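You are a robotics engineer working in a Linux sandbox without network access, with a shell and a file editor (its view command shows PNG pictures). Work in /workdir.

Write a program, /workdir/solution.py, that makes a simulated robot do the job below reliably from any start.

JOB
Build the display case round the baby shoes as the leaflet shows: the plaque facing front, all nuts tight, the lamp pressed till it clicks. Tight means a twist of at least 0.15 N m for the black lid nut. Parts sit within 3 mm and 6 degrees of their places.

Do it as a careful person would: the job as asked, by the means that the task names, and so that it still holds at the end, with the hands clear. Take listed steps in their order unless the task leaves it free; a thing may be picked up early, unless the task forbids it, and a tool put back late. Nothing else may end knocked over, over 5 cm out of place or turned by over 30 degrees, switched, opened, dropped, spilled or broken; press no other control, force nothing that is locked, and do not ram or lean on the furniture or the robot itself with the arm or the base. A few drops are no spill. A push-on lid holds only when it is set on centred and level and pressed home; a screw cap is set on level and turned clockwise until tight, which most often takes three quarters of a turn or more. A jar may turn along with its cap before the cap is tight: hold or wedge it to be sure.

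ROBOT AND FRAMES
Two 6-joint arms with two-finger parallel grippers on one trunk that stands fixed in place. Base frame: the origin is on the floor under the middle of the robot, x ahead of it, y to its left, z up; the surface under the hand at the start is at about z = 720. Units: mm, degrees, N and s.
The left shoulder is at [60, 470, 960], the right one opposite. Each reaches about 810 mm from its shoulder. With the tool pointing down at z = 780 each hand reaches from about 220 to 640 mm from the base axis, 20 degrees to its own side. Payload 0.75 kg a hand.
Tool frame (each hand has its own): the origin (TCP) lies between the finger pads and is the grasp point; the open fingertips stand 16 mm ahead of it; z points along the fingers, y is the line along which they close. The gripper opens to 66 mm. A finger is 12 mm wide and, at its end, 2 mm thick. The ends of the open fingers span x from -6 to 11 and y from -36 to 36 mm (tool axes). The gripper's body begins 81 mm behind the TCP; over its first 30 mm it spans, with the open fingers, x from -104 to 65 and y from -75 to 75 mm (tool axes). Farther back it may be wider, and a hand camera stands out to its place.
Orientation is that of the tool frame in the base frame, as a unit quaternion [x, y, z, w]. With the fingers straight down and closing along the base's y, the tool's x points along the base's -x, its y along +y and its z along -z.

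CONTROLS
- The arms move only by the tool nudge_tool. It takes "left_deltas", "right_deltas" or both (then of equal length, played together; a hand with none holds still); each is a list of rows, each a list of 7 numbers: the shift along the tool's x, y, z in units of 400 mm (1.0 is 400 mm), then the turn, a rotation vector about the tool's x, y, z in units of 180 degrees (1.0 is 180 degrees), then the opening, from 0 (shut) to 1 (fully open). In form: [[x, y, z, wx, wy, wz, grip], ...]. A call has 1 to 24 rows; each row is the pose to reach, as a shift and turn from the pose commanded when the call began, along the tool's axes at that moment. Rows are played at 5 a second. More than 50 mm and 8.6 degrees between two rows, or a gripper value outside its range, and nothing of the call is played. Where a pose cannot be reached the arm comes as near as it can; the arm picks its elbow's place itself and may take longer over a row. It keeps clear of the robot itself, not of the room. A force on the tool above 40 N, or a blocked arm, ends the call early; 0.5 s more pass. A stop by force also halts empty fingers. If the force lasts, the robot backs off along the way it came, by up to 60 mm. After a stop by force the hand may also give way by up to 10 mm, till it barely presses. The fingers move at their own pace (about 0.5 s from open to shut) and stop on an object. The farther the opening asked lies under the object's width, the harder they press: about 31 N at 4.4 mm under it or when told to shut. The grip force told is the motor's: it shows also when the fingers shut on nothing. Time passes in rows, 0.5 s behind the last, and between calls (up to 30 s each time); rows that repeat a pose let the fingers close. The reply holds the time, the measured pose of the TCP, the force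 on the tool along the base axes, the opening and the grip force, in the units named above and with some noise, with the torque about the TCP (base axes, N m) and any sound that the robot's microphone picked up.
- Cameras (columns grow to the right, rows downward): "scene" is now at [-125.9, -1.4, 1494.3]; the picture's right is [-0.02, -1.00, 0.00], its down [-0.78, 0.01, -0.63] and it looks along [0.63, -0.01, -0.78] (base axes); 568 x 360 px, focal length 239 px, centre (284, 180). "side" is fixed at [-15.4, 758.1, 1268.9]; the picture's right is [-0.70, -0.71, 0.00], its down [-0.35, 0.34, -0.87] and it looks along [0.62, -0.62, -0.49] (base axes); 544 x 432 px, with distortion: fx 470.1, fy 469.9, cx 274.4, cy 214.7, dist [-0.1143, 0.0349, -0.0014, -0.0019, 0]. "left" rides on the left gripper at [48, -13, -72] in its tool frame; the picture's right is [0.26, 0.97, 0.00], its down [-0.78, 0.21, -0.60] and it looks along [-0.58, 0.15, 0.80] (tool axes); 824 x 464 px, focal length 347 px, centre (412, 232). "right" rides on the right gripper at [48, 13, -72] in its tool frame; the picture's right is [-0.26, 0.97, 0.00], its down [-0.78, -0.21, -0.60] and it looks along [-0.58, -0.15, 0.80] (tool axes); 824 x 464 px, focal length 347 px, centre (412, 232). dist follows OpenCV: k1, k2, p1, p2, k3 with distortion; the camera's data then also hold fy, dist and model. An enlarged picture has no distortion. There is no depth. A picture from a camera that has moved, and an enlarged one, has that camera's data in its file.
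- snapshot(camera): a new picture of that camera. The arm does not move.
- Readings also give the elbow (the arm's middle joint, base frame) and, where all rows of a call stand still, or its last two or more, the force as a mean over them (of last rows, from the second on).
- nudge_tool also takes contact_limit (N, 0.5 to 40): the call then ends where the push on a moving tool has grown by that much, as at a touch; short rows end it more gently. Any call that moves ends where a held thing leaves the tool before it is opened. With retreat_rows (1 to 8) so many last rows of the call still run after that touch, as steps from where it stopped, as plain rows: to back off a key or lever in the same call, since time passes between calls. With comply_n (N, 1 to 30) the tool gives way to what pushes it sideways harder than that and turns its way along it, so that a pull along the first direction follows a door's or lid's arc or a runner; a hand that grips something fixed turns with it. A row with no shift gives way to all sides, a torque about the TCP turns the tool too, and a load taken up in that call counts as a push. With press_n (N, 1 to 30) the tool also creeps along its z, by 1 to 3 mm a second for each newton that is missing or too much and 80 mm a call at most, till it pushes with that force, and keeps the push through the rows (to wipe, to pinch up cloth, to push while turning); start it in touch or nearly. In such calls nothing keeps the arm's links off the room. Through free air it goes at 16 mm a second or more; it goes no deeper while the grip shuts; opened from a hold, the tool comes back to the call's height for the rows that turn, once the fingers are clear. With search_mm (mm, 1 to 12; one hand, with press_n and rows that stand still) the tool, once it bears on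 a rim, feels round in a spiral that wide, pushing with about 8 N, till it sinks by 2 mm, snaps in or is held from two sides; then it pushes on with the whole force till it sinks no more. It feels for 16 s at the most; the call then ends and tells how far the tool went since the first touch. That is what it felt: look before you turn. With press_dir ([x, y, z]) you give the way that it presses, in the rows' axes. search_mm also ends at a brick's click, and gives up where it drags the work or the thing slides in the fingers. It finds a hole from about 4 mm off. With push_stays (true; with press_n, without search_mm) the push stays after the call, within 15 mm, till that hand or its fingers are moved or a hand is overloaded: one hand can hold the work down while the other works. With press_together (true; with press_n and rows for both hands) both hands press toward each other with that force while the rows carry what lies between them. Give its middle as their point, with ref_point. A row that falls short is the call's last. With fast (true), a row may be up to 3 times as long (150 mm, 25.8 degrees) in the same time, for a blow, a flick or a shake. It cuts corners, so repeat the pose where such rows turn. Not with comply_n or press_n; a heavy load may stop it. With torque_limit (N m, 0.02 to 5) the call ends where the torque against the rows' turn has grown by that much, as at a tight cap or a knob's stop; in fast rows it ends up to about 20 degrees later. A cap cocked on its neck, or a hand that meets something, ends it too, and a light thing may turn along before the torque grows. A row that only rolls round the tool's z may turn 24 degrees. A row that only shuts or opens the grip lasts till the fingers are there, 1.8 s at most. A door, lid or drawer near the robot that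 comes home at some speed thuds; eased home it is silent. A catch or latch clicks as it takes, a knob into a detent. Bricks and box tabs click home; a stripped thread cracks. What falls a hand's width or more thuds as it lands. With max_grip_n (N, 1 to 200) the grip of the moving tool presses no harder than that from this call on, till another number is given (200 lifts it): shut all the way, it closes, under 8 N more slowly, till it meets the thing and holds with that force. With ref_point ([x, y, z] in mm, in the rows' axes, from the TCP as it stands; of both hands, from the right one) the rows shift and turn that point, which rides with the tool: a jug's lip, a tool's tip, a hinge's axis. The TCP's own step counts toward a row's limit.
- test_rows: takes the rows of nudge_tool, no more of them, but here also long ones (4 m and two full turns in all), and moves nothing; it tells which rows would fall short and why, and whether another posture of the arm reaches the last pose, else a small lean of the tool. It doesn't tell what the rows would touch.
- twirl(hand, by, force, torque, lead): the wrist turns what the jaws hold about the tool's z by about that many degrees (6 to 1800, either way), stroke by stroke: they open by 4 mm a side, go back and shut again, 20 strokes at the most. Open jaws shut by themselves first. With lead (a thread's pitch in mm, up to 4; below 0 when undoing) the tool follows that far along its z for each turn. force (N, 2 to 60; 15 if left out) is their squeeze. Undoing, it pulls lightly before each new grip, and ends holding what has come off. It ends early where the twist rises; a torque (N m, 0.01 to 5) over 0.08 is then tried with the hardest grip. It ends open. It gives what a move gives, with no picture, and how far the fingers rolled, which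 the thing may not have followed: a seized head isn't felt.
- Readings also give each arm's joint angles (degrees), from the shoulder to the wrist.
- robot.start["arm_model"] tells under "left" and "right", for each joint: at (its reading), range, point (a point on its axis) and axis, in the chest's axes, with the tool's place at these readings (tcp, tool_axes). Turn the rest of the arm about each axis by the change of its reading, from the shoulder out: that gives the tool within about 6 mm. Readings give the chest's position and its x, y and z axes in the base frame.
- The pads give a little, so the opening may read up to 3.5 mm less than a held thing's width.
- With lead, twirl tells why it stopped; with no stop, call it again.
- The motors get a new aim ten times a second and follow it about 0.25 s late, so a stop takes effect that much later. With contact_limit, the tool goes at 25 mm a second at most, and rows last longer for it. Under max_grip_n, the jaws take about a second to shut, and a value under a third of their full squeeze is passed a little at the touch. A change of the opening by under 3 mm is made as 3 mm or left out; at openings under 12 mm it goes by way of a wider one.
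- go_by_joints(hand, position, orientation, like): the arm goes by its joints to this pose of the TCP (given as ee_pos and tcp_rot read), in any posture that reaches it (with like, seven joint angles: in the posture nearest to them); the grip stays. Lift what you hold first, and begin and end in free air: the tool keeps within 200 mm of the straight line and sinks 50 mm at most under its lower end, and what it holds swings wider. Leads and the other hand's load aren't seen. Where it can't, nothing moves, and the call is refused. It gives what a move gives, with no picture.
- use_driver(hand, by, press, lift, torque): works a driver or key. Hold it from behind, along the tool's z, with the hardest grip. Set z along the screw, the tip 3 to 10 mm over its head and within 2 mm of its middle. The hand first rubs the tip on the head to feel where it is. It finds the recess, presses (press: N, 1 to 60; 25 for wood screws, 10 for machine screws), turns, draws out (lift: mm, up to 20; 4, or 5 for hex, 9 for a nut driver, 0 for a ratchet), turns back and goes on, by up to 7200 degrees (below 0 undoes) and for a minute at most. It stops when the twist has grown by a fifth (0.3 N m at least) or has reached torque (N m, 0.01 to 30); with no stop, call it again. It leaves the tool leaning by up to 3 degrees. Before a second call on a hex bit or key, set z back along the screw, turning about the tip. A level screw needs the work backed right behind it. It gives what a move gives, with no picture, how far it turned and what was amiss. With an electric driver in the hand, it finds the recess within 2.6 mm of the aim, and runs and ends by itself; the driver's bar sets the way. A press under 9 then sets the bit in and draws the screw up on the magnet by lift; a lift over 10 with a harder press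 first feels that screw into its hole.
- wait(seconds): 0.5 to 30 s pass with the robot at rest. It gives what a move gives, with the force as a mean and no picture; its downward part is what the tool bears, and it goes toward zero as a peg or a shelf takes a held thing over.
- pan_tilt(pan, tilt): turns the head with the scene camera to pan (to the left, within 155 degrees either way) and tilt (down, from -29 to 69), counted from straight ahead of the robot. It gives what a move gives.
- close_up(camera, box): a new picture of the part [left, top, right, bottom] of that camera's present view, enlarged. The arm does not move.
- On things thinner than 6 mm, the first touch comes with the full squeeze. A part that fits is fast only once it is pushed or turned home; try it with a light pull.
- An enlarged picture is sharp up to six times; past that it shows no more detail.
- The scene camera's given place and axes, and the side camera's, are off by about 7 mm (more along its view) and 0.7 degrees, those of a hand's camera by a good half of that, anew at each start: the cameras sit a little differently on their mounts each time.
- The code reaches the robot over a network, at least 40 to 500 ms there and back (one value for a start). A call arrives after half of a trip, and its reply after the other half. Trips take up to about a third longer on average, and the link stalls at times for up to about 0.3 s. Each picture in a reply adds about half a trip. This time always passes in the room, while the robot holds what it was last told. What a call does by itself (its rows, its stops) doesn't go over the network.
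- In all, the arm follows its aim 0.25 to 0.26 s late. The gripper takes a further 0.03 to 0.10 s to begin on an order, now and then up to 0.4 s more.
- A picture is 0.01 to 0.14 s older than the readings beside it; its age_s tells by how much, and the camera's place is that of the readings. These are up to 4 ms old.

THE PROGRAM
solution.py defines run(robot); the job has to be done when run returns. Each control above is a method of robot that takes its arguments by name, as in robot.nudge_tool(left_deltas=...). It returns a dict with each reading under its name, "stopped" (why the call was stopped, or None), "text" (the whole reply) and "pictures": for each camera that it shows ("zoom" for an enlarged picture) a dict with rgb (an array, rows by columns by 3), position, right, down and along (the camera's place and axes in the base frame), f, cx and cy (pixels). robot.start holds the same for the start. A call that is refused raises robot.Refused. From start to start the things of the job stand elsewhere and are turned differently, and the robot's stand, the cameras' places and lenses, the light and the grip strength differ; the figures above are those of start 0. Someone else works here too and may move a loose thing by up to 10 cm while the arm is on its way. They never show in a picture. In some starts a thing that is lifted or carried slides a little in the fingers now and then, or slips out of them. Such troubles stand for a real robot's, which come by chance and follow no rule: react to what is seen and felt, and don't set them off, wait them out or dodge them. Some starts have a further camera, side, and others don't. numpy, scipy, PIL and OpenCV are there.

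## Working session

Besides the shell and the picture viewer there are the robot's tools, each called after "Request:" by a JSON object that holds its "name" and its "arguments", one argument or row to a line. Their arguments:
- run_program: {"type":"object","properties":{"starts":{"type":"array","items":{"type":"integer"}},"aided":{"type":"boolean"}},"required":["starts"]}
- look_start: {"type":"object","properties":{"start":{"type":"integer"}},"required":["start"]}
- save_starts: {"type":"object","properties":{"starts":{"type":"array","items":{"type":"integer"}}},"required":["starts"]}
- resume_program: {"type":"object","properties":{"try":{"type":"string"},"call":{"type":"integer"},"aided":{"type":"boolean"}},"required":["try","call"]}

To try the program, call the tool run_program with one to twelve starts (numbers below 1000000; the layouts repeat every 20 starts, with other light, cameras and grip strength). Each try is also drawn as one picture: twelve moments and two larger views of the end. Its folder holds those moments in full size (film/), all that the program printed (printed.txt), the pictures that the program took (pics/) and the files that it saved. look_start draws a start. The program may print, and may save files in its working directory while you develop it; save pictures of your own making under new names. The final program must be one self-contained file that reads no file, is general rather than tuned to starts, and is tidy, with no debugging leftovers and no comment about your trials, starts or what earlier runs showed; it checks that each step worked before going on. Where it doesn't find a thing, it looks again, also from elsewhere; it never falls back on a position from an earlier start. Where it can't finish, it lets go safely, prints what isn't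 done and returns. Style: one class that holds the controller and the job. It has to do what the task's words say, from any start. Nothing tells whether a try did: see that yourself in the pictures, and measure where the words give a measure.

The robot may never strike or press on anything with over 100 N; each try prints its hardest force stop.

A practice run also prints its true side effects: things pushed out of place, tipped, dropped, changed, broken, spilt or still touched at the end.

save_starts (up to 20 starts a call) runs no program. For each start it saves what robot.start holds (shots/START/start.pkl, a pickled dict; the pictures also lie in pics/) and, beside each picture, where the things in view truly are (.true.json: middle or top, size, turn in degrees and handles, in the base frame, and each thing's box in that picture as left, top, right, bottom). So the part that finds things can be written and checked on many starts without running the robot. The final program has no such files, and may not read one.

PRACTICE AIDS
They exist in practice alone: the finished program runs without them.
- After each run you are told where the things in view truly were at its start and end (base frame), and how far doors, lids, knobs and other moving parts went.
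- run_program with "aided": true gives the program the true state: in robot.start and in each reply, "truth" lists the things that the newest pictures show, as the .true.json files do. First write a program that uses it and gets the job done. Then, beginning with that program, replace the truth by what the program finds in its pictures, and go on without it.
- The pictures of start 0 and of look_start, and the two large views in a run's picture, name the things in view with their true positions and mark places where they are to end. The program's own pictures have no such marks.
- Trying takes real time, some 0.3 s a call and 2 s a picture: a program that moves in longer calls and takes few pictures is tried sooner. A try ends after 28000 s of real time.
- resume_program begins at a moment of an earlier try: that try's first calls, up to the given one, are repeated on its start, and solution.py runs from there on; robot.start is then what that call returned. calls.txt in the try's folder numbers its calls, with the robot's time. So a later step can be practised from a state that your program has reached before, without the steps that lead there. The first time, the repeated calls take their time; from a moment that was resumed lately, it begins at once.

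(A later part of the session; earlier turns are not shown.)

```bash
cd /workdir && cat src/g_motion.py src/h_plan.py src/z_run.txt
```

```text
    # ------------------------------------------------------------ moving an arm

    def take_readings(self, arm, reply):
        read = frame(reply[arm.name + '_ee_pos'], Rotation.from_quat(reply[arm.name + '_tcp_rot']).as_matrix())
        joints = backward(arm.shoulder, read)
        if arm.joints is not None:
            kept = np.exp(-np.linalg.norm(joints - arm.joints) / 40)
            arm.tool.pose = nudged(shift(), kept * step_between(shift(), arm.tool.pose))
            self.doubt[arm.tool.slot] *= kept
            self.doubt[:, arm.tool.slot] *= kept
            self.loosen(arm.tool, POSTURE_ERROR * np.sqrt(1 - kept ** 2))
        arm.joints, arm.gap, arm.reply = joints, reply[arm.name + '_finger_gap'], reply
        for seat, axis, angle in zip(arm.seats, JOINT_AXES, joints):
            seat.turn = spin(axis, angle)

    def joints_for(self, arm, pose):
        """The joint readings at which the tool truly has this pose."""
        joints = backward(arm.shoulder, pose)
        for _ in range(3):
            true = np.eye(4)
            for seat, axis, angle in zip(arm.seats, JOINT_AXES, joints):
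                true = true @ seat.pose @ spin(axis, angle)
            joints = backward(arm.shoulder, forward(arm.shoulder, joints) @ inverse(true @ arm.seats[6].pose @ arm.tool.pose) @ pose)
        return joints

    def aim_for(self, arm, joints, sense, push=0.0):
        """The pose to command so that the joints, coming in this sense, rest at these angles and the tool pushes down (N)."""
        trim = (arm.trim[0] * (1 - sense) + arm.trim[1] * (1 + sense)) / 2
        aim = joints - sag(joints) + sense * FRICTION_BAND - trim
        if push:
            tip = apply(where(arm.tool), PAD)
            levers = [np.cross(pose[:3, :3] @ axis, tip - pose[:3, 3])[2] for (_, pose), axis in zip(chain(arm.tool), JOINT_AXES)]
            aim -= push * np.array(levers) / 1000 / STIFFNESS
        return forward(arm.shoulder, aim)

    def send(self, arm, aims, **options):
        """Plays commanded poses as rows."""
        rows = [(step_between(arm.command, aim) / [400, 400, 400, 180, 180, 180]).tolist() + [arm.opening / OPEN] for aim in aims]
        reply = self.robot.nudge_tool(**{arm.name + '_deltas': rows}, **options)
        self.take_readings(arm, reply)
        arm.command, arm.parked = aims[-1], False
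        self.clicks += any(line.startswith('heard') and ('snap' in line or 'click' in line) for line in reply['text'].splitlines())
        if reply['stopped']:
            arm.command, arm.in_step = self.aim_for(arm, arm.joints, np.zeros(6)), False
        if arm.held is not None and arm.gap < least_gap(arm.held.kind):
            thing, arm.held = arm.held, None
            self.lose(thing)
            raise RuntimeError(f'the {thing.kind.name} slipped out of the fingers')
        return reply

    def follow(self, arm, poses, learn=True, **options):
        """Takes the tool through true poses, one for each row; in free air it learns from how far it ends off the last."""
        aims, joints = [arm.command], arm.joints
        for pose in poses:
            joints, before = self.joints_for(arm, pose), joints
            sense = np.clip((joints - before) / 0.04, -1, 1)
            last, step = aims[-1], step_between(aims[-1], self.aim_for(arm, joints, sense))
            pieces = int(max(np.linalg.norm(step[:3]) / 49, np.linalg.norm(step[3:]) / 8.4)) + 1
            aims += [nudged(last, step * (k + 1) / pieces) for k in range(pieces)]
        for first in range(1, len(aims), STROKE_ROWS + 1):
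            reply = self.send(arm, aims[first:first + STROKE_ROWS + 1], **options)
            if reply['stopped']:
                return reply
        if learn and arm.in_step:
            arm.trim += 0.6 * np.clip(arm.joints - joints, -1.5, 1.5) * np.array([3 - sense, 3 + sense]) / 4
        return reply

    def line(self, start, end, pace):
        """Poses along a straight line, slower towards its end."""
        step = step_between(start, end)
        count = int(max(np.linalg.norm(step[:3]) / pace, np.linalg.norm(step[3:]) / 7)) + 2
        shares = np.minimum(np.arange(1, count + 1) / (count - 0.7), 1)
        return [nudged(start, step * share) for share in shares]

    def move(self, arm, *goals, pace=30.0, **options):
        poses = [where(arm.tool)]
        for goal in goals:
            poses += self.line(poses[-1], goal, pace)
        return self.follow(arm, poses[1:], **options)

    def miss(self, arm, goal):
        return step_between(goal, where(arm.tool))

    def jump(self, arm, pose):
        """Goes by the joints, after which the commanded pose is known again."""
        aim = self.aim_for(arm, self.joints_for(arm, pose), np.zeros(6))
        self.take_readings(arm, self.robot.go_by_joints(hand=arm.name, position=aim[:3, 3].tolist(),
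                                                        orientation=Rotation.from_matrix(aim[:3, :3]).as_quat().tolist()))
        arm.command, arm.in_step = aim, True

    def set_opening(self, arm, opening, **options):
        arm.opening = float(np.clip(opening, 0, OPEN))
        return self.send(arm, [arm.command] * 2, **options)

    def load_solids(self, arm):
        """The gripper and what it holds, in the tool's frame."""
        load = NOTHING if arm.held is None else apply(arm.grip.pose @ arm.held.pose, arm.held.kind.solids)
        return np.vstack([hand_solids(max(arm.gap, arm.opening), -arm.side), load])

    def within_reach(self, arm, pose):
        """The pose, drawn towards the shoulder as far as it has to be."""
        wrist = wrist_of(pose) - where(arm.seats[0])[:3, 3]
        share = np.sqrt(max(REACH ** 2 - wrist[2] ** 2, 0)) / np.linalg.norm(wrist[:2])
        return shift(*(wrist[:2] * min(share - 1, 0))) @ pose

    def swing(self, arm, start, end):
        """Poses along a straight line, on which the tool turns the way that its joints allow."""
        first, last = backward(arm.shoulder, start), backward(arm.shoulder, end)
        turn = last - first
        angle = max(np.linalg.norm(step_between(start, end)[3:]), abs(turn[5] - turn[0]))
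        count = int(max(np.linalg.norm(end[:3, 3] - start[:3, 3]) / 36, angle / 7.5)) + 1
        return [self.within_reach(arm, frame(start[:3, 3] + (end[:3, 3] - start[:3, 3]) * share,
                                             forward(arm.shoulder, first + turn * share)[:3, :3]))
                for share in np.arange(1, count + 1) / count]

    def leaned(self, arm, poses):
        """Tool poses, leaned about the pads towards the shoulder as far as it takes to reach them, but by 10 degrees at most."""
        shoulder, pads = where(arm.seats[0])[:3, 3], poses[..., :3, 3] + poses[..., :3, :3] @ PAD
        out, up = wrist_of(poses) - shoulder, wrist_of(poses) - pads
        angles = np.clip((np.linalg.norm(out, axis=-1, keepdims=True) - REACH + 2) / 180, 0, 10 * DEG)
        turns, leaned = Rotation.from_rotvec(unit(np.cross(out, up)) * angles).as_matrix(), poses.copy()
        leaned[..., :3, :3] = turns @ poses[..., :3, :3]
        leaned[..., :3, 3] = pads - leaned[..., :3, :3] @ PAD
        return leaned

    def travel(self, arm, goal):
        """Goes to a pose in free air, over the things on the table where they are in the way."""
        solids, obstacles = self.load_solids(arm), self.obstacles(arm.held)
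        start, goal = where(arm.tool), self.within_reach(arm, goal)
        room = min(18, *(clearance(apply(pose, solids), obstacles, 25) - 1 for pose in (start, goal)))
        for rise in range(0, 220, 20):
            level = min(start[2, 3], goal[2, 3]) + rise
            ends = [self.within_reach(arm, shift(z=max(level - pose[2, 3], 0)) @ pose) for pose in (start, goal)]
            across = self.swing(arm, *ends)
            if all(clearance(apply(pose, solids), obstacles, 25) > max(room, 2) for pose in across):
                break
        poses = self.line(start, ends[0], 30) if ends[0][2, 3] > start[2, 3] + 1 else []
        if not arm.in_step:
            if poses:
                self.follow(arm, poses)
            self.jump(arm, ends[0])
            poses = []
        arm.trim *= 0.7
        reply = self.follow(arm, poses + across + self.line(ends[1], goal, 30))
        if reply['stopped']:
            raise RuntimeError(f'the {arm.name} arm was stopped on its way: {reply["stopped"]}')
        if arm.held is not None:
            self.loosen(arm.grip, [0.4, 0, 0.4, 0, 1, 0])

    def park(self, arm):
        pose = shift(300, 520 * arm.side, 1020) @ DOWN
        if self.base is None:
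            self.jump(arm, pose)
        elif not arm.parked:
            self.travel(arm, pose)
        arm.parked, arm.watched = True, []

    def other(self, arm):
        return self.arms[arm is self.arms[0]]

    def make_way(self, arm):
        """Parks the other arm, so that this one can work."""
        arm.watched = []
        self.park(self.other(arm))

    # ------------------------------------------------------------ choosing hand and grasp

    def strain(self, arm, poses):
        """What speaks against these tool poses: infinite out of the arm's range, more near its end or an earlier failure."""
        shoulder = where(arm.seats[0])[:3, 3]
        flat = poses.reshape(-1, 4, 4)
        joints, stretch = backward(shoulder, flat), np.linalg.norm(wrist_of(flat) - shoulder, axis=1)
        spare = np.minimum(joints - JOINT_RANGES[:, 0], JOINT_RANGES[:, 1] - joints).min(1)
        cost = np.clip((stretch - REACH + 30) / 30, 0, None) ** 2 * 0.6 + np.clip(1 - spare / 12, 0, None) + np.abs(joints[:, 5]) / 600
        for failed in arm.shunned:
            cost += 2.5 * ((np.linalg.norm(flat[:, :3, 3] - failed[:3, 3], axis=1) < 25)
                           & (np.sum(flat[:, :3, :3] * failed[:3, :3], (1, 2)) > 1 + 2 * np.cos(25 * DEG)))
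        return np.where((stretch < REACH) & (spare > 0), cost, np.inf).reshape(poses.shape[:-2])

    def crowding(self, arm, poses, opening, obstacles, own=NOTHING):
        """What speaks against the gripper at these poses; own is a thing that only the fingers may come near."""
        hand, fingers, body = hand_solids(opening, -arm.side), np.inf, np.inf
        for pose in poses:
            solids = apply(pose, hand)
            fingers = min(fingers, clearance(solids[:4], obstacles))
            body = min(body, clearance(solids[4:], np.vstack([obstacles, own])))
            if fingers < 0.8 or body < 4:
                return np.inf
        return max(0, 1 - fingers / 7) * 1.5 + (1 - body / 15)

    def taking(self, arm, thing):
        """The hand's ways to take a thing where it stands: the strain of each grasp, and a function for its crowding."""
        sort, obstacles, at = thing.kind, self.obstacles(thing), where(thing)
        grasps, costs = grasps_of(sort)
        picks, own = self.leaned(arm, at @ grasps) if sort.pane else at @ grasps, apply(at, sort.solids)
        leans = np.linalg.norm(picks[:, :3, 2] - (at @ grasps)[:, :3, 2], axis=1) / DEG

        @functools.cache
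        def crowding(index):
            poses = [picks[index], picks[index] @ shift(z=-35)]
            return min((self.crowding(arm, poses, opening, obstacles, own) + cost, opening)
                       for opening, cost in ((min(sort.width + 20, OPEN), 0), (sort.width + 11, 0.7)))

        return costs / 2 + leans + np.maximum(self.strain(arm, picks), self.strain(arm, shift(z=25) @ picks)), crowding

    def setting(self, arm, thing, spot):
        """The same for setting it down at a place, for each grasp and seat."""
        grasps, costs = grasps_of(thing.kind)
        sets, obstacles = (where(self.base) @ spot.seats) @ grasps[:, None], self.obstacles(thing)

        def crowding(index, seat):
            return self.crowding(arm, [sets[index, seat], sets[index, seat] @ shift(z=-30)], thing.kind.width + 6, obstacles)

        return costs[:, None] / 2 + np.maximum(self.strain(arm, sets), self.strain(arm, shift(z=spot.depth + 12) @ sets)), crowding

    def direct_plan(self, arm, thing, spot, limit):
        """The best way for one hand to bring a thing to a place, if it costs less than limit."""
        (take, at_take), (put, at_put), best = self.taking(arm, thing), self.setting(arm, thing, spot), None
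        total = take[:, None] + put
        for index, seat in zip(*np.unravel_index(np.argsort(total, axis=None)[:600], total.shape)):
            if total[index, seat] >= limit:
                break
            cost = total[index, seat] + at_take(index)[0]
            cost += at_put(index, seat) if cost < limit else 0
            if cost < limit:
                limit, best = cost, Record(cost=cost, thing=thing, arm=arm, grasp=grasps_of(thing.kind)[0][index],
                                           opening=at_take(index)[1], spot=spot, seat=spot.seats[seat], passing=None)
        return best

    def passing_plan(self, giver, taker, thing, spot, limit):
        """The best way to take a thing with one hand and pass it to the other."""
        (take, at_take), (put, at_put) = self.taking(giver, thing), self.setting(taker, thing, spot)
        grasps, width = grasps_of(thing.kind)[0], thing.kind.width
        if min(take) + put.min() + 2 >= limit:
            return None
        take = np.array([cost + at_take(index)[0] if cost < limit else np.inf for index, cost in enumerate(take)])
        for index, seat in np.argwhere(put < limit):
            put[index, seat] += at_put(index, seat)
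        bodies = grasps[:, :3, 3] - 110 * grasps[:, :3, 2]
        total = np.where(np.linalg.norm(bodies[:, None] - bodies, axis=2) > 125, take[:, None] + put.min(1) + 2, np.inf)
        middle = frame(-np.mean(thing.kind.holds, 0))
        meetings = np.array([shift(x, y, 905) @ spin(Z, yaw) @ spin(Y, pitch) @ middle for x in (330, 380) for y in (-70, 0, 70)
                             for yaw in (-110, -90, -70, 70, 90, 110) for pitch in (-20, 0, 20)])
        for first, second in zip(*np.unravel_index(np.argsort(total, axis=None)[:6000], total.shape)):
            if total[first, second] >= limit:
                break
            giving, taking = ([apply(grasps[index] @ shift(z=-back), hand_solids(min(width + 20, OPEN), -arm.side)) for back in (0, 40)]
                              for index, arm in ((first, giver), (second, taker)))
            if clearance(giving[0], np.vstack(taking)) > 12 and clearance(giving[1], taking[0]) > 12:
                strain = sum(self.strain(arm, meetings @ grasps[index] @ shift(z=-back))
                             for index, arm in ((first, giver), (second, taker)) for back in (0, 60))
                strain += np.abs(meetings[:, 2, 0])
                if np.isfinite(strain.min()):
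                    passing = Record(arm=taker, grasp=grasps[second], meeting=meetings[strain.argmin()])
                    return Record(cost=total[first, second], thing=thing, arm=giver, grasp=grasps[first], opening=at_take(first)[1],
                                  spot=spot, seat=spot.seats[put[second].argmin()], passing=passing)
        return None

    def free_spots(self, thing):
        """Level places with room for a thing and the fingers: on the mat, and on the lid once that is on."""
        length, width, _ = np.ptp(thing.kind.solids, axis=(0, 1))
        room, obstacles = block((length + 48, width + 48, 10), low=3), self.obstacles(thing)
        poses = [where(self.mat) @ shift(x, y) @ spin(Z, -90) for x in range(-120, 121, 24) for y in range(-384, 385, 24)]
        poses += [where(self.base) @ shift(x, y, ROOF) for x in (-22, 22) for y in (-62, 62) if self.placed(LID)]
        return [pose for pose in poses if clearance(apply(pose, room), obstacles) > 0]

    def resting_place(self, sort, pose, *mouths):
        pose = inverse(where(self.base)) @ pose
        return place(sort, *pose[:3, 3], yaw_of(pose), *mouths)

    def relay_plan(self, giver, taker, thing, spot, limit):
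        """The best way to set a thing down where the other hand can fetch it."""
        if self.taking(giver, thing)[0].min() + self.setting(taker, thing, spot)[0].min() + 2.5 >= limit:
            return None
        poses = sorted(self.free_spots(thing), key=lambda pose: max(np.linalg.norm(pose[:3, 3] - arm.shoulder) for arm in self.arms))
        home, best = thing.pose, None
        for pose, yaw in itertools.product(poses[:3] + poses[4:9:2], range(0, thing.kind.period or 1, 30)):
            thing.pose = pose @ spin(Z, yaw)
            onward = self.direct_plan(taker, thing, spot, limit - 2.5)
            thing.pose = home
            if onward is not None:
                first = self.direct_plan(giver, thing, self.resting_place(thing.kind, pose @ spin(Z, yaw)), limit - 2.5 - onward.cost)
                if first is not None:
                    first.cost += 2.5 + onward.cost
                    limit, best = first.cost, first
        return best

    def plan(self, things, spot):
        """The best way to get one of these things to a place, or None."""
        best = None
        for planner, hands in ((self.direct_plan, 1), (self.relay_plan if spot.kind.tumbles else self.passing_plan, 2)):
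            for thing, arms in itertools.product(things, itertools.permutations(self.arms, hands)):
                best = planner(*arms, thing, spot, 25.0 if best is None else best.cost) or best
        return best

    def turning_plan(self, spot):
        """The hand, and its grasps round a nut from first to last, for a long clockwise stroke with little tilt."""
        at, obstacles, best = where(self.base) @ spot.seats[0], self.obstacles(spot.thing), None
        for tilt, arm in itertools.product(sorted(range(-50, 51, 5), key=abs), self.arms):
            if best is not None and best.worth > 7.5 * STROKE_ROWS - 1.5 * abs(tilt):
                break
            grasps = np.array([grasp_at((0, 0, 8.5), turn, tilt) for turn in np.arange(0, -360, -7.5)])
            poses = at @ grasps
            costs = np.maximum(self.strain(arm, poses), self.strain(arm, shift(z=20) @ poses))
            for index in np.flatnonzero(np.isfinite(costs)):
                costs[index] += self.crowding(arm, [poses[index]], NUT.width + 12, obstacles)
            rolls = backward(arm.shoulder, poses)[:, 5]
            for first in np.flatnonzero(np.isfinite(costs)):
                run = (first + np.arange(STROKE_ROWS + 1)) % len(poses)
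                run = run[np.cumprod(np.isfinite(costs[run]) & (np.abs(np.diff(rolls[run], prepend=rolls[first])) < 30)) > 0]
                worth = 7.5 * (len(run) - 1) - 1.5 * abs(tilt) - 10 * costs[run].mean()
                if len(run) > 3 and (best is None or worth > best.worth):
                    best = Record(worth=worth, arm=arm, grasps=grasps[run])
        return best

    def vantage(self, arms, points, sides, worker=None):
        """The hand and pose from which these points are best seen, as nearly as may be from one of these sides, or None.

        It keeps away from the arm worker and from the room under it.
        """
        obstacles, best, limit = self.obstacles(), None, 12.0
        busy = NOTHING if worker is None else self.arm_solids(worker, True)
        screens = np.vstack([self.obstacles(worker and worker.held, opaque=True), busy])
        busy = np.vstack([busy - depth * Z for depth in (0, 55, 110)])
        options = np.array(list(itertools.product(range(0, 360, 15), range(-15, 61, 15), (230, 290, 350))))
        for arm in arms:
            lens, ray = arm.camera.pose[:3, 3], arm.camera.pose[:3, :3] @ unit([0, -0.3, 1])
            poses = np.array([frame(points.mean(0)) @ spin(Z, yaw) @ spin(Y, -tilt) @ DOWN @ frame(-lens - distance * ray)
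                              for yaw, tilt, distance in options])
            costs = self.strain(arm, poses) + options[:, 2] / 200 + 6 * (1 + np.min(poses[:, :3, :3] @ ray @ unit(sides).T, 1))
            if worker is not None:
                costs[(wrist_of(poses)[:, 1] - wrist_of(where(worker.tool))[1]) * arm.side < 80] = np.inf
            for index in np.argsort(costs):
                if costs[index] >= limit:
                    break
                hand, eye = apply(poses[index], hand_solids(OPEN, -arm.side)), apply(poses[index], lens)
                cost = costs[index] + 4 * hidden(points - eye, screens - eye).mean()
                if cost < limit and clearance(hand, obstacles, 30) >= 30 and clearance(hand, busy, 45) >= 45:
                    limit, best = cost, Record(arm=arm, pose=poses[index])
        return best


def run(robot):
    DisplayCase(robot).build()
```

```bash
cd /workdir && cat dev/log.py dev/r1.py build.py && python3 build.py dev/log.py dev/r1.py && wc solution.py
```

```text
import pickle,time,os,traceback
np.set_printoptions(precision=1,suppress=True,linewidth=220)
class Spy:
    def __init__(s,robot,job): s.r,s.job,s.n,s.t=robot,job,0,0; s.start=robot.start; s.Refused=robot.Refused
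    def __getattr__(s,name):
        def call(**kw):
            r=getattr(s.r,name)(**kw); s.n+=1; s.t=r.get('time_s',s.t)
            extra={k:v for k,v in kw.items() if k not in('left_deltas','right_deltas','position','orientation','press_dir','camera','box')}
            if name not in('snapshot','close_up'):
                txt=' | '.join(l for l in r['text'].splitlines() if l.strip() and not l.startswith(('time_s','left_','right_','chest','head pan')))
                if r['stopped'] or 'heard' in r['text']: s.job.note('   CALL',name,extra,'stopped',r['stopped'],txt[:500])
            return r
        return call
class Dev(DisplayCase):
    def __init__(s,robot):
        s.f=open('log.txt','w'); os.makedirs('ov',exist_ok=True); s.robot=Spy(robot,s); s.cur=None; s.kept=[]; s.moves=[]
        if 'scene' not in robot.start.get('pictures',{}): robot.start['pictures']=pickle.load(open('/workdir/shots/0/start.pkl','rb'))['pictures']
        super().__init__(s.robot)
    def note(s,*a):
        print(f'[{s.robot.n} t{s.robot.t:.0f}]',*[np.round(x,2) if isinstance(x,(float,np.floating)) else x for x in a],file=s.f,flush=True)
    def snapshot(s,camera,box=None):
        v=super().snapshot(camera,box); v.n=s.robot.n; return v
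    def sight(s,view,thing,model=None):
        f=super().sight(view,thing,model); f.view,f.thing,f.model=view,thing,thing.kind.model if model is None else model; s.last=f; return f
    def believe(s,fit): s.last=fit; super().believe(fit)
    def observe(s,view,thing,loose=None,errors=None,model=None):
        start=inverse(where(view.camera))@where(thing)
        ok=super().observe(view,thing,loose,errors,model); f=s.last
        if f.shown>0: s.note('     see',view.camera.name,thing.kind.name,'ok' if ok else 'NO',f'm{f.match:.2f} n{f.shown:.0f}',f.step,'sd',np.sqrt(np.diag(f.doubt)))
        if hasattr(view,'n') and f.shown>0:
            to=inverse(where(view.camera))
            solids=apply(to,np.vstack([s.obstacles(thing,True)]+[s.arm_solids(a,a.camera is not view.camera) for a in s.arms if thing.parent is not a.tool]))
            if s.cur is None or s.cur[0] is not view: s.cur=(view,np.ascontiguousarray(view.image[...,::-1]))
            im=s.cur[1]
            for u in visible_samples(view,f.model,f.pose,solids,5).pixels.round().astype(int): im[u[1]:u[1]+2,u[0]:u[0]+2]=((0,255,0) if thing is s.base else (255,255,0)) if ok else (0,0,255)
            cv2.putText(im,str(view.n),(4,20),0,.7,(255,0,255),2); cv2.imwrite(f'ov/{view.n:04d}.jpg',im,[1,85])
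            s.kept.append(dict(n=view.n,f=view.f,centre=view.centre,name=thing.kind.name,start=start,prior=f.prior,pose=f.pose,ok=ok,match=f.match,solids=solids.astype(np.float32),held=any(a.held is thing for a in s.arms),cam=view.camera.name,gap=[a.gap for a in s.arms],tool=[to@where(a.tool) for a in s.arms]))
        return ok
    def plan(s,things,spot):
        p=super().plan(things,spot)
        if p: s.note('PLAN',spot.kind.name,spot.seats[0][:3,3],p.arm.name,'tilt',-np.degrees(np.arcsin(p.grasp[2,0])),'hold',apply(p.grasp,PAD),'cost',p.cost,'pass' if p.passing else '', 'relay' if p.spot is not spot else '')
        return p
    def follow(s,arm,poses,learn=True,**o):
        q0,tr=arm.joints.copy(),arm.trim.copy(); r=super().follow(arm,poses,learn,**o)
        s.moves.append(dict(n=s.robot.n,arm=arm.name,q0=q0,want=s.joints_for(arm,poses[-1]),prev=s.joints_for(arm,poses[-2]) if len(poses)>1 else q0,got=arm.joints.copy(),aim=backward(arm.shoulder,arm.command),trim=tr,learn=learn,miss=where(arm.tool)[:3,3]-poses[-1][:3,3],k=len(poses),held=arm.held and arm.held.kind.name,F=r[arm.name+'_force'],M=r[arm.name+'_torque'],step=arm.in_step))
        return r
    def save(s):
        class P(pickle.Pickler):
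            def persistent_id(_,o): return next((k for k,v in globals().items() if v is o),None) if isinstance(o,Record) and hasattr(o,'period') else None
        for a in s.arms: a.reply={k:v for k,v in a.reply.items() if k!='pictures'}
        P(open(f'ck{s.robot.n}.pkl','wb')).dump(({k:v for k,v in vars(s).items() if k not in('f','robot','cur','kept','last','moves','steps','survey','calibrate')},[[(p.thing,p.done,p.rest) for p in st] for st in s.steps],s.robot.n))
    def load(s,path):
        class U(pickle.Unpickler):
            def persistent_load(_,k): return globals()[k]
        d,th,s.robot.n=U(open(path,'rb')).load(); vars(s).update(d)
        for st,t in zip(s.steps,th):
            for p,x in zip(st,t): p.thing,p.done,p.rest=x
    def finish(s):
        pickle.dump(s.moves,open('moves.pkl','wb'))
        pickle.dump(s.kept,open('kept.pkl','wb')); s.note('END cpu',time.process_time())
    def complete(s,spot):
        if spot.done: return
        s.save()
        try: super().complete(spot)
        except RuntimeError as e:
            s.note('FAIL',e); print('FAIL',spot.kind.name,e); s.fails=getattr(s,'fails',0)+1
            if s.fails>1 or spot.kind is POST or spot.kind is LID: raise
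            s.persist(s.free_hands,tries=2)
def attempt(job,resume=None):
    if resume: job.load(resume); job.survey=lambda:None; job.calibrate=lambda a:None; sv=vars(job).copy()
    try: job.build()
    except Exception: job.note('CRASH',traceback.format_exc()); print(traceback.format_exc())
    finally: job.finish()
def run(robot):
    attempt(Dev(robot))
import glob,sys,re
tail=sys.argv[1:]
src=''.join(open(f).read() for f in sorted(glob.glob('src/[a-z]_*.py')))
if not tail: src=''.join(l for l in src.splitlines(True) if not l.lstrip().startswith('self.note('))+open('src/z_run.txt').read()
for t in tail: src+='\n\n'+open(t).read()
compile(src,'solution.py','exec'); open('solution.py','w').write(src); print(len(src.splitlines()),'lines')
1808 lines
  1808  11645 101036 solution.py
```

Request:
{"name": "run_program", "arguments": {
  "starts": [201,203,205,207,212,213,218,220]
}}

```text
start 201: the program ran to its end; ended at 1334 s after 1034 calls; force stops 1, the hardest at 40 N; side effects: none; picture: runs/017_start201/film.png
truly, at the start (base frame, mm): baby shoe middle [353.0, -335.0, 754.0], turned -90.0 degrees; baby shoe middle [275.0, -335.0, 754.0], turned -90.0 degrees; cedar cube middle [312.0, -487.0, 742.0], turned -80.0 degrees; brass plaque middle [348.0, -465.0, 746.0], turned -90.0 degrees; grooved corner post middle [495.0, -10.0, 771.0], turned -90.0 degrees; grooved corner post middle [495.0, -70.0, 771.0], turned -90.0 degrees; grooved corner post middle [495.0, -130.0, 771.0], turned -90.0 degrees; grooved corner post middle [495.0, -190.0, 771.0], turned -90.0 degrees; green back panel middle [518.0, -370.0, 768.0], turned -90.0 degrees; long clear pane middle [483.0, -370.0, 768.0], turned -90.0 degrees; short clear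 pane middle [448.0, -370.0, 768.0], turned -90.0 degrees; short clear pane middle [413.0, -370.0, 768.0], turned -90.0 degrees; clear case lid middle [428.0, 180.0, 751.0], turned -90.0 degrees; black lid nut middle [278.0, 292.0, 736.0], turned -90.0 degrees; black lid nut middle [278.0, 239.0, 736.0], turned -90.0 degrees; black lid nut middle [278.0, 186.0, 736.0], turned -90.0 degrees
truly, at the end (base frame, mm): baby shoe middle [312.0, -75.0, 772.0], turned -90.0 degrees; baby shoe middle [377.0, -74.0, 772.0], turned -90.0 degrees; cedar cube middle [373.0, -173.0, 756.0], turned 0.0 degrees; brass plaque middle [309.0, -173.0, 760.0], turned -90.0 degrees; grooved corner post middle [275.0, 3.0, 788.0], turned 179.0 degrees; grooved corner post middle [276.0, -207.0, 788.0], turned 90.0 degrees; grooved corner post middle [415.0, 3.0, 788.0], turned -90.0 degrees; grooved corner post middle [416.0, -207.0, 788.0], turned -90.0 degrees; green back panel middle [415.0, -102.0, 790.0], turned -90.0 degrees; long clear pane middle [275.0, -102.0, 790.0], turned -90.0 degrees; short clear pane middle [345.0, -207.0, 790.0], turned -180.0 degrees; short clear pane middle [345.0, 3.0, 790.0], turned 180.0 degrees; clear case lid middle [345.0, -101.0, 837.0], turned 90.0 degrees; black lid nut middle [415.0, 3.0, 839.0], turned 82.0 degrees; black lid nut middle [289.0, 231.0, 736.0], turned -95.0 degrees; black lid nut middle [275.0, 3.0, 839.0], turned -129.0 degrees
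Setback: the fingers do not get round the nut.
Setback: the fingers do not get round the nut.
Setback: the nut is not where it was.
Setback: the fingers do not get round the nut.
Setback: the fingers do not get round the nut.
Setback: the fingers do not get round the nut.
FAIL nut the fingers do not get round the nut
Setback: the lamp is not where it was.
Not done: nut.

start 203: the program ran to its end; ended at 1972 s after 1337 calls; force stops 0; side effects: none; picture: runs/017_start203/film.png
truly, at the start (base frame, mm): baby shoe middle [437.0, -237.0, 754.0], turned 88.0 degrees; baby shoe middle [375.0, -235.0, 754.0], turned -90.0 degrees; cedar cube middle [510.0, -446.0, 732.0], turned 17.0 degrees; brass plaque middle [448.0, -365.0, 746.0], turned -90.0 degrees; grooved corner post middle [595.0, 90.0, 771.0], turned -90.0 degrees; grooved corner post middle [595.0, 30.0, 771.0], turned -90.0 degrees; grooved corner post middle [595.0, -30.0, 771.0], turned -90.0 degrees; grooved corner post middle [595.0, -90.0, 771.0], turned -90.0 degrees; green back panel middle [618.0, -270.0, 768.0], turned -90.0 degrees; long clear pane middle [583.0, -270.0, 768.0], turned -90.0 degrees; short clear pane middle [548.0, -270.0, 768.0], turned -90.0 degrees; short clear pane middle [513.0, -270.0, 768.0], turned -90.0 degrees; clear case lid middle [528.0, 280.0, 751.0], turned -90.0 degrees; black lid nut middle [378.0, 392.0, 736.0], turned -90.0 degrees; black lid nut middle [378.0, 339.0, 736.0], turned -90.0 degrees; black lid nut middle [378.0, 286.0, 736.0], turned -90.0 degrees
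truly, at the end (base frame, mm): baby shoe middle [482.0, 26.0, 773.0], turned -91.0 degrees; baby shoe middle [419.0, 27.0, 774.0], turned -91.0 degrees; cedar cube middle [477.0, -71.0, 756.0], turned -1.0 degrees; brass plaque middle [412.0, -71.0, 760.0], turned -91.0 degrees; grooved corner post middle [520.0, 104.0, 788.0], turned 179.0 degrees; grooved corner post middle [378.0, -105.0, 788.0], turned 180.0 degrees; grooved corner post middle [380.0, 105.0, 788.0], turned 0.0 degrees; grooved corner post middle [518.0, -106.0, 788.0], turned -1.0 degrees; green back panel middle [519.0, -1.0, 790.0], turned -91.0 degrees; long clear pane middle [380.0, 1.0, 790.0], turned -91.0 degrees; short clear pane middle [448.0, -105.0, 790.0], turned 179.0 degrees; short clear pane middle [451.0, 105.0, 790.0], turned -1.0 degrees; clear case lid middle [449.0, 0.0, 837.0], turned 90.0 degrees; black lid nut middle [378.0, -105.0, 839.0], turned 80.0 degrees; black lid nut middle [380.0, 105.0, 839.0], turned -131.0 degrees; black lid nut middle [520.0, 104.0, 839.0], turned 85.0 degrees
Setback: the post slipped out of the fingers.
Setback: the green panel does not sit in its place.
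Setback: the fingers do not get round the nut.
Setback: the nut is not where it was.
Setback: the nut is not where it was.
Setback: the nut is not where it was.
Setback: no nut is found within reach.
Setback: the nut is not where it was.
The display case is built.

start 205: the program ran to its end; ended at 1538 s after 1265 calls; force stops 0; side effects: none; picture: runs/017_start205/film.png
truly, at the start (base frame, mm): baby shoe middle [403.0, -235.0, 754.0], turned -90.0 degrees; baby shoe middle [325.0, -235.0, 754.0], turned -90.0 degrees; cedar cube middle [453.0, -402.0, 742.0], turned 21.0 degrees; brass plaque middle [398.0, -365.0, 746.0], turned -90.0 degrees; grooved corner post middle [545.0, 90.0, 771.0], turned -90.0 degrees; grooved corner post middle [545.0, 30.0, 771.0], turned -90.0 degrees; grooved corner post middle [545.0, -30.0, 771.0], turned -90.0 degrees; grooved corner post middle [545.0, -90.0, 771.0], turned -90.0 degrees; green back panel middle [568.0, -270.0, 768.0], turned -90.0 degrees; long clear pane middle [533.0, -270.0, 768.0], turned -90.0 degrees; short clear pane middle [498.0, -270.0, 768.0], turned -90.0 degrees; short clear pane middle [463.0, -270.0, 768.0], turned -90.0 degrees; clear case lid middle [478.0, 280.0, 751.0], turned -90.0 degrees; black lid nut middle [325.0, 373.0, 736.0], turned -90.0 degrees; black lid nut middle [328.0, 339.0, 736.0], turned -90.0 degrees; black lid nut middle [322.0, 300.0, 736.0], turned -135.0 degrees
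truly, at the end (base frame, mm): baby shoe middle [362.0, 27.0, 772.0], turned -89.0 degrees; baby shoe middle [429.0, 28.0, 772.0], turned -90.0 degrees; cedar cube middle [423.0, -69.0, 756.0], turned 90.0 degrees; brass plaque middle [359.0, -69.0, 760.0], turned -90.0 degrees; grooved corner post middle [465.0, 107.0, 788.0], turned 180.0 degrees; grooved corner post middle [325.0, 107.0, 788.0], turned 91.0 degrees; grooved corner post middle [326.0, -103.0, 788.0], turned -180.0 degrees; grooved corner post middle [465.0, -103.0, 788.0], turned 0.0 degrees; green back panel middle [466.0, 2.0, 790.0], turned -90.0 degrees; long clear pane middle [326.0, 2.0, 790.0], turned -90.0 degrees; short clear pane middle [395.0, -103.0, 790.0], turned -180.0 degrees; short clear pane middle [385.0, 80.0, 784.0], turned -94.0 degrees; clear case lid middle [396.0, 1.0, 837.0], turned 90.0 degrees; black lid nut middle [465.0, -103.0, 839.0], turned -154.0 degrees; black lid nut middle [325.0, -103.0, 839.0], turned 40.0 degrees; black lid nut middle [325.0, 107.0, 839.0], turned 127.0 degrees
Setback: the post does not go in.
Setback: the nut is not where it was.
The display case is built.

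start 207: the program ran to its end; ended at 1758 s after 1387 calls; force stops 0; side effects: none; picture: runs/017_start207/film.png
truly, at the start (base frame, mm): baby shoe middle [353.0, -185.0, 754.0], turned -90.0 degrees; baby shoe middle [275.0, -185.0, 754.0], turned -90.0 degrees; cedar cube middle [290.0, -386.0, 736.0], turned 158.0 degrees; brass plaque middle [348.0, -315.0, 746.0], turned -90.0 degrees; grooved corner post middle [495.0, 140.0, 771.0], turned -90.0 degrees; grooved corner post middle [495.0, 80.0, 771.0], turned -90.0 degrees; grooved corner post middle [495.0, 20.0, 771.0], turned -90.0 degrees; grooved corner post middle [495.0, -40.0, 771.0], turned -90.0 degrees; green back panel middle [518.0, -220.0, 768.0], turned -90.0 degrees; long clear pane middle [483.0, -220.0, 768.0], turned -90.0 degrees; short clear pane middle [448.0, -220.0, 768.0], turned -90.0 degrees; short clear pane middle [413.0, -220.0, 768.0], turned -90.0 degrees; clear case lid middle [428.0, 330.0, 751.0], turned -90.0 degrees; black lid nut middle [288.0, 454.0, 736.0], turned 76.0 degrees; black lid nut middle [278.0, 389.0, 736.0], turned -90.0 degrees; black lid nut middle [276.0, 349.0, 736.0], turned 57.0 degrees
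truly, at the end (base frame, mm): baby shoe middle [316.0, 72.0, 772.0], turned -90.0 degrees; baby shoe middle [379.0, 71.0, 772.0], turned -91.0 degrees; cedar cube middle [374.0, -27.0, 756.0], turned -90.0 degrees; brass plaque middle [310.0, -25.0, 760.0], turned -91.0 degrees; grooved corner post middle [418.0, 149.0, 788.0], turned -91.0 degrees; grooved corner post middle [277.0, -60.0, 788.0], turned 180.0 degrees; grooved corner post middle [278.0, 151.0, 788.0], turned 89.0 degrees; grooved corner post middle [416.0, -61.0, 788.0], turned 180.0 degrees; green back panel middle [417.0, 44.0, 790.0], turned 90.0 degrees; long clear pane middle [277.0, 46.0, 790.0], turned -90.0 degrees; short clear pane middle [346.0, -60.0, 790.0], turned 180.0 degrees; short clear pane middle [348.0, 150.0, 790.0], turned 179.0 degrees; clear case lid middle [346.0, 45.0, 837.0], turned -90.0 degrees; black lid nut middle [278.0, 151.0, 839.0], turned -65.0 degrees; black lid nut middle [276.0, -59.0, 839.0], turned -48.0 degrees; black lid nut middle [416.0, -60.0, 839.0], turned 171.0 degrees
Setback: the short pane does not sit in its place.
Setback: the fingers missed the nut.
Setback: the fingers missed the nut.
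Setback: the fingers missed the nut.
Setback: the fingers missed the nut.
Setback: the fingers missed the nut.
Setback: the fingers missed the nut.
FAIL nut the fingers missed the nut
Setback: the fingers missed the nut.
Setback: the fingers missed the nut.
Setback: the fingers missed the nut.
Setback: the fingers missed the nut.
Setback: the fingers missed the nut.
Not done: nut.

start 212: the program ran to its end; ended at 1525 s after 1099 calls; force stops 0; side effects: none; picture: runs/017_start212/film.png
truly, at the start (base frame, mm): baby shoe middle [453.0, -135.0, 754.0], turned -90.0 degrees; baby shoe middle [375.0, -135.0, 754.0], turned -90.0 degrees; cedar cube middle [407.0, -296.0, 742.0], turned 34.0 degrees; brass plaque middle [448.0, -265.0, 746.0], turned -90.0 degrees; grooved corner post middle [595.0, 190.0, 771.0], turned -90.0 degrees; grooved corner post middle [595.0, 130.0, 771.0], turned -90.0 degrees; grooved corner post middle [595.0, 70.0, 771.0], turned -90.0 degrees; grooved corner post middle [595.0, 10.0, 771.0], turned -90.0 degrees; green back panel middle [618.0, -170.0, 768.0], turned -90.0 degrees; long clear pane middle [583.0, -170.0, 768.0], turned -90.0 degrees; short clear pane middle [548.0, -170.0, 768.0], turned -90.0 degrees; short clear pane middle [513.0, -170.0, 768.0], turned -90.0 degrees; clear case lid middle [528.0, 380.0, 751.0], turned -90.0 degrees; black lid nut middle [378.0, 492.0, 736.0], turned -90.0 degrees; black lid nut middle [394.0, 453.0, 736.0], turned -144.0 degrees; black lid nut middle [378.0, 386.0, 736.0], turned -90.0 degrees
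truly, at the end (base frame, mm): baby shoe middle [413.0, 125.0, 772.0], turned -93.0 degrees; baby shoe middle [477.0, 123.0, 772.0], turned -92.0 degrees; cedar cube middle [469.0, 27.0, 756.0], turned 87.0 degrees; brass plaque middle [406.0, 29.0, 760.0], turned -92.0 degrees; grooved corner post middle [510.0, -9.0, 788.0], turned -93.0 degrees; grooved corner post middle [518.0, 200.0, 788.0], turned 178.0 degrees; grooved corner post middle [370.0, -4.0, 788.0], turned -91.0 degrees; grooved corner post middle [378.0, 206.0, 788.0], turned -2.0 degrees; green back panel middle [514.0, 96.0, 790.0], turned -92.0 degrees; long clear pane middle [374.0, 102.0, 790.0], turned -92.0 degrees; short clear pane middle [440.0, -6.0, 790.0], turned 178.0 degrees; short clear pane middle [448.0, 203.0, 790.0], turned 178.0 degrees; clear case lid middle [444.0, 99.0, 837.0], turned -92.0 degrees; black lid nut middle [378.0, 206.0, 839.0], turned -144.0 degrees; black lid nut middle [370.0, -4.0, 839.0], turned 116.0 degrees; black lid nut middle [510.0, -9.0, 839.0], turned 60.0 degrees
The display case is built.

start 213: the program ran to its end; ended at 1470 s after 1097 calls; force stops 0; side effects: none; picture: runs/017_start213/film.png
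truly, at the start (base frame, mm): baby shoe middle [403.0, -285.0, 754.0], turned -90.0 degrees; baby shoe middle [325.0, -285.0, 754.0], turned -90.0 degrees; cedar cube middle [313.0, -444.0, 742.0], turned 100.0 degrees; brass plaque middle [398.0, -415.0, 746.0], turned -90.0 degrees; grooved corner post middle [545.0, 40.0, 771.0], turned -90.0 degrees; grooved corner post middle [545.0, -20.0, 771.0], turned -90.0 degrees; grooved corner post middle [545.0, -80.0, 771.0], turned -90.0 degrees; grooved corner post middle [545.0, -140.0, 771.0], turned -90.0 degrees; green back panel middle [568.0, -320.0, 768.0], turned -90.0 degrees; long clear pane middle [533.0, -320.0, 768.0], turned -90.0 degrees; short clear pane middle [498.0, -320.0, 768.0], turned -90.0 degrees; short clear pane middle [463.0, -320.0, 768.0], turned -90.0 degrees; clear case lid middle [478.0, 230.0, 751.0], turned -90.0 degrees; black lid nut middle [328.0, 342.0, 736.0], turned -90.0 degrees; black lid nut middle [328.0, 289.0, 736.0], turned -90.0 degrees; black lid nut middle [311.0, 237.0, 736.0], turned -135.0 degrees
truly, at the end (base frame, mm): baby shoe middle [365.0, -23.0, 772.0], turned -90.0 degrees; baby shoe middle [428.0, -24.0, 772.0], turned -91.0 degrees; cedar cube middle [424.0, -121.0, 756.0], turned 179.0 degrees; brass plaque middle [360.0, -120.0, 760.0], turned -91.0 degrees; grooved corner post middle [468.0, 55.0, 788.0], turned -89.0 degrees; grooved corner post middle [328.0, 56.0, 788.0], turned -90.0 degrees; grooved corner post middle [326.0, -154.0, 788.0], turned 179.0 degrees; grooved corner post middle [465.0, -156.0, 788.0], turned 90.0 degrees; green back panel middle [467.0, -51.0, 790.0], turned -91.0 degrees; long clear pane middle [327.0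, -49.0, 790.0], turned -91.0 degrees; short clear pane middle [395.0, -155.0, 790.0], turned 179.0 degrees; short clear pane middle [398.0, 55.0, 790.0], turned 179.0 degrees; clear case lid middle [398.0, -50.0, 837.0], turned 89.0 degrees; black lid nut middle [466.0, -155.0, 839.0], turned 153.0 degrees; black lid nut middle [326.0, -154.0, 839.0], turned 53.0 degrees; black lid nut middle [468.0, 55.0, 839.0], turned 56.0 degrees
The display case is built.

start 218: the program ran to its end; ended at 2254 s after 2033 calls; force stops 0; side effects: none; picture: runs/017_start218/film.png
truly, at the start (base frame, mm): baby shoe middle [453.0, -185.0, 754.0], turned -90.0 degrees; baby shoe middle [375.0, -185.0, 754.0], turned -90.0 degrees; cedar cube middle [510.0, -334.0, 742.0], turned 21.0 degrees; brass plaque middle [448.0, -315.0, 746.0], turned -90.0 degrees; grooved corner post middle [595.0, 140.0, 771.0], turned -90.0 degrees; grooved corner post middle [595.0, 80.0, 771.0], turned -90.0 degrees; grooved corner post middle [595.0, 20.0, 771.0], turned -90.0 degrees; grooved corner post middle [595.0, -40.0, 771.0], turned -90.0 degrees; green back panel middle [618.0, -220.0, 768.0], turned -90.0 degrees; long clear pane middle [583.0, -220.0, 768.0], turned -90.0 degrees; short clear pane middle [548.0, -220.0, 768.0], turned -90.0 degrees; short clear pane middle [513.0, -220.0, 768.0], turned -90.0 degrees; clear case lid middle [528.0, 330.0, 751.0], turned -90.0 degrees; black lid nut middle [367.0, 459.0, 736.0], turned 21.0 degrees; black lid nut middle [383.0, 398.0, 736.0], turned 100.0 degrees; black lid nut middle [365.0, 352.0, 736.0], turned 19.0 degrees
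truly, at the end (base frame, mm): baby shoe middle [413.0, 87.0, 772.0], turned -92.0 degrees; baby shoe middle [477.0, 85.0, 772.0], turned -92.0 degrees; cedar cube middle [469.0, -13.0, 756.0], turned -92.0 degrees; brass plaque middle [404.0, -11.0, 760.0], turned -92.0 degrees; grooved corner post middle [510.0, -49.0, 788.0], turned -93.0 degrees; grooved corner post middle [517.0, 161.0, 788.0], turned 178.0 degrees; grooved corner post middle [377.0, 166.0, 788.0], turned -93.0 degrees; grooved corner post middle [371.0, -44.0, 788.0], turned -92.0 degrees; green back panel middle [514.0, 56.0, 790.0], turned -92.0 degrees; long clear pane middle [374.0, 61.0, 790.0], turned -92.0 degrees; short clear pane middle [440.0, -47.0, 790.0], turned 178.0 degrees; short clear pane middle [448.0, 163.0, 790.0], turned 178.0 degrees; clear case lid middle [443.0, 59.0, 837.0], turned -92.0 degrees; black lid nut middle [370.0, -44.0, 839.0], turned 140.0 degrees; black lid nut middle [510.0, -49.0, 839.0], turned -130.0 degrees; black lid nut middle [377.0, 166.0, 839.0], turned -126.0 degrees
Setback: the post slipped out of the fingers.
Setback: the fingers do not get round the green panel.
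Setback: the fingers do not get round the short pane.
Setback: the short pane does not sit in its place.
Setback: the short pane does not sit in its place.
Setback: the fingers do not get round the lid.
Setback: the fingers missed the nut.
Setback: the fingers missed the nut.
Setback: the fingers missed the nut.
Setback: the fingers missed the nut.
Setback: the fingers missed the nut.
Setback: the fingers missed the nut.
FAIL nut the fingers missed the nut
Not done: nut.

start 220: the program ran to its end; ended at 1670 s after 1259 calls; force stops 0; side effects: none; picture: runs/017_start220/film.png
truly, at the start (base frame, mm): baby shoe middle [503.0, -135.0, 754.0], turned -90.0 degrees; baby shoe middle [425.0, -135.0, 754.0], turned -90.0 degrees; cedar cube middle [548.0, -289.0, 742.0], turned 58.0 degrees; brass plaque middle [498.0, -265.0, 746.0], turned -90.0 degrees; grooved corner post middle [645.0, 190.0, 771.0], turned -90.0 degrees; grooved corner post middle [645.0, 130.0, 771.0], turned -90.0 degrees; grooved corner post middle [645.0, 70.0, 771.0], turned -90.0 degrees; grooved corner post middle [645.0, 10.0, 771.0], turned -90.0 degrees; green back panel middle [668.0, -170.0, 768.0], turned -90.0 degrees; long clear pane middle [633.0, -170.0, 768.0], turned -90.0 degrees; short clear pane middle [598.0, -170.0, 768.0], turned -90.0 degrees; short clear pane middle [563.0, -170.0, 768.0], turned -90.0 degrees; clear case lid middle [578.0, 380.0, 751.0], turned -90.0 degrees; black lid nut middle [428.0, 492.0, 736.0], turned -90.0 degrees; black lid nut middle [428.0, 439.0, 736.0], turned -90.0 degrees; black lid nut middle [428.0, 386.0, 736.0], turned -90.0 degrees
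truly, at the end (base frame, mm): baby shoe middle [465.0, 123.0, 772.0], turned -93.0 degrees; baby shoe middle [527.0, 119.0, 772.0], turned -93.0 degrees; cedar cube middle [548.0, -289.0, 742.0], turned 58.0 degrees; brass plaque middle [455.0, 26.0, 760.0], turned -93.0 degrees; grooved corner post middle [569.0, 196.0, 788.0], turned 177.0 degrees; grooved corner post middle [419.0, -7.0, 788.0], turned -93.0 degrees; grooved corner post middle [559.0, -13.0, 788.0], turned -92.0 degrees; grooved corner post middle [430.0, 203.0, 788.0], turned -3.0 degrees; green back panel middle [564.0, 92.0, 790.0], turned -93.0 degrees; long clear pane middle [424.0, 98.0, 790.0], turned -93.0 degrees; short clear pane middle [489.0, -10.0, 790.0], turned 177.0 degrees; short clear pane middle [499.0, 200.0, 790.0], turned -3.0 degrees; clear case lid middle [494.0, 95.0, 837.0], turned -92.0 degrees; black lid nut middle [430.0, 203.0, 839.0], turned 139.0 degrees; black lid nut middle [569.0, 197.0, 839.0], turned -142.0 degrees; black lid nut middle [559.0, -13.0, 839.0], turned 19.0 degrees
Setback: no cube is found within reach.
Setback: no cube is found within reach.
Setback: no cube is found within reach.
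Setback: no cube is found within reach.
Setback: no cube is found within reach.
Setback: no cube is found within reach.
FAIL cube no cube is found within reach
Setback: the long pane does not sit in its place.
Not done: cube.
```

View /workdir/runs/017_start212/film.png

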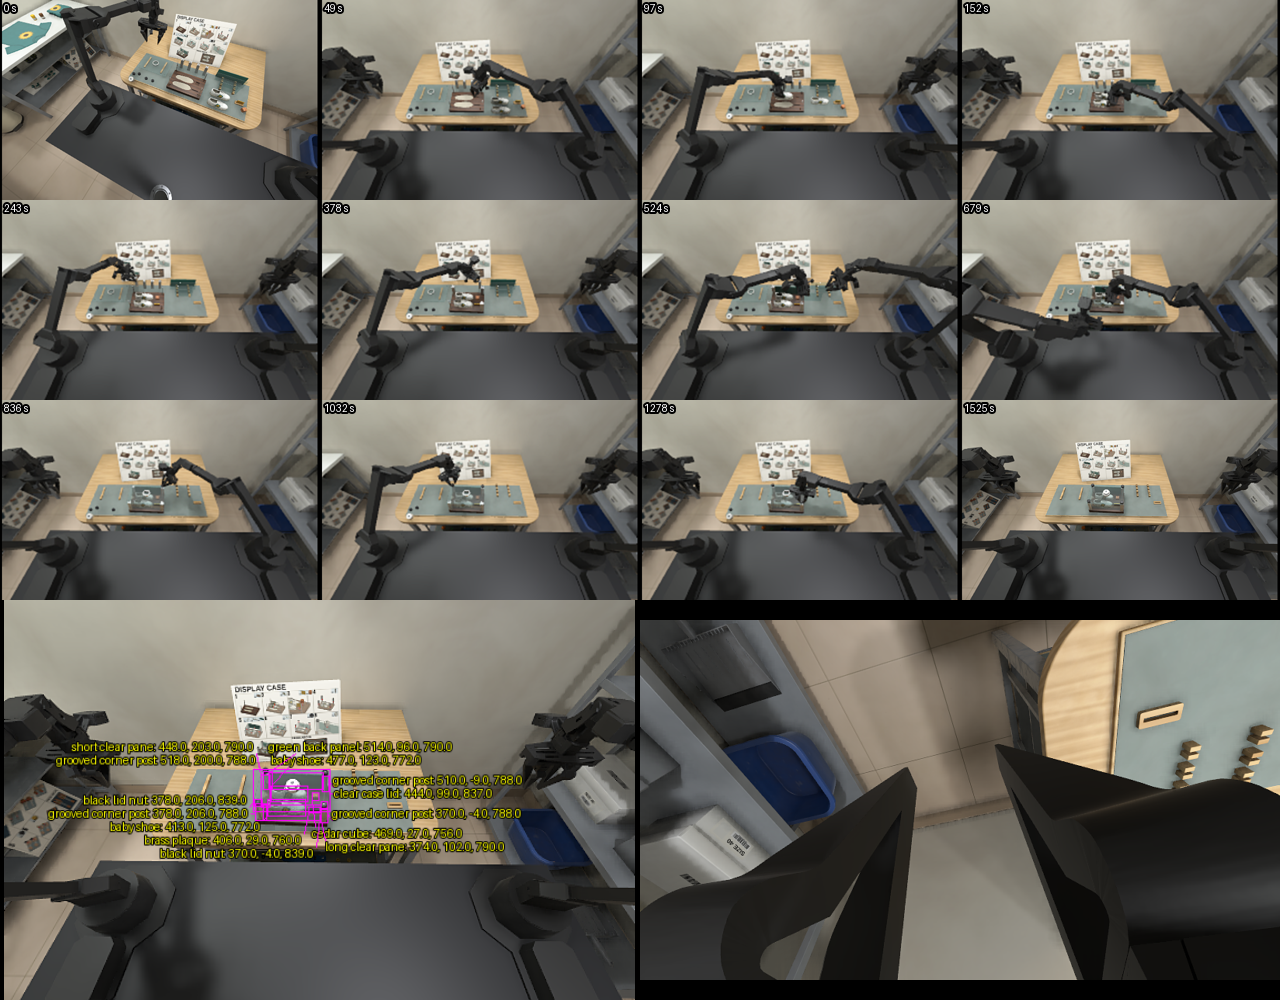

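```bash
cd /workdir && cp -r src src_old3 && for s in 201 203 205 207 212 213 218 220; do echo "=== $s"; grep -E "PLAN|SETBACK|FAIL|CRASH|released|END|TURN" runs/017_start$s/log.txt | wc -l; grep -E "END" runs/017_start$s/log.txt; done; ls runs/017_start212; du -sh runs/017_start212; df -h /workdir | tail -1
```

```text
=== 201
53
[1034 t1334] END cpu 65.31
=== 203
57
[1337 t1972] END cpu 80.75
=== 205
45
[1265 t1538] END cpu 53.38
=== 207
66
[1387 t1758] END cpu 55.37
=== 212
41
[1099 t1525] END cpu 44.78
=== 213
42
[1097 t1470] END cpu 48.59
=== 218
67
[2033 t2254] END cpu 79.13
=== 220
49
[1259 t1670] END cpu 58.29
calls.txt
ck1063.pkl
ck114.pkl
ck143.pkl
ck173.pkl
ck212.pkl
ck252.pkl
ck291.pkl
ck30.pkl
ck329.pkl
ck408.pkl
ck486.pkl
ck553.pkl
ck619.pkl
ck645.pkl
ck760.pkl
ck863.pkl
ck88.pkl
ck969.pkl
film
film.png
kept.pkl
log.txt
moves.pkl
ov
pics
printed.txt
solution.py
257M	runs/017_start212
/dev/vda        252G  6.3G   75G   8% /
```

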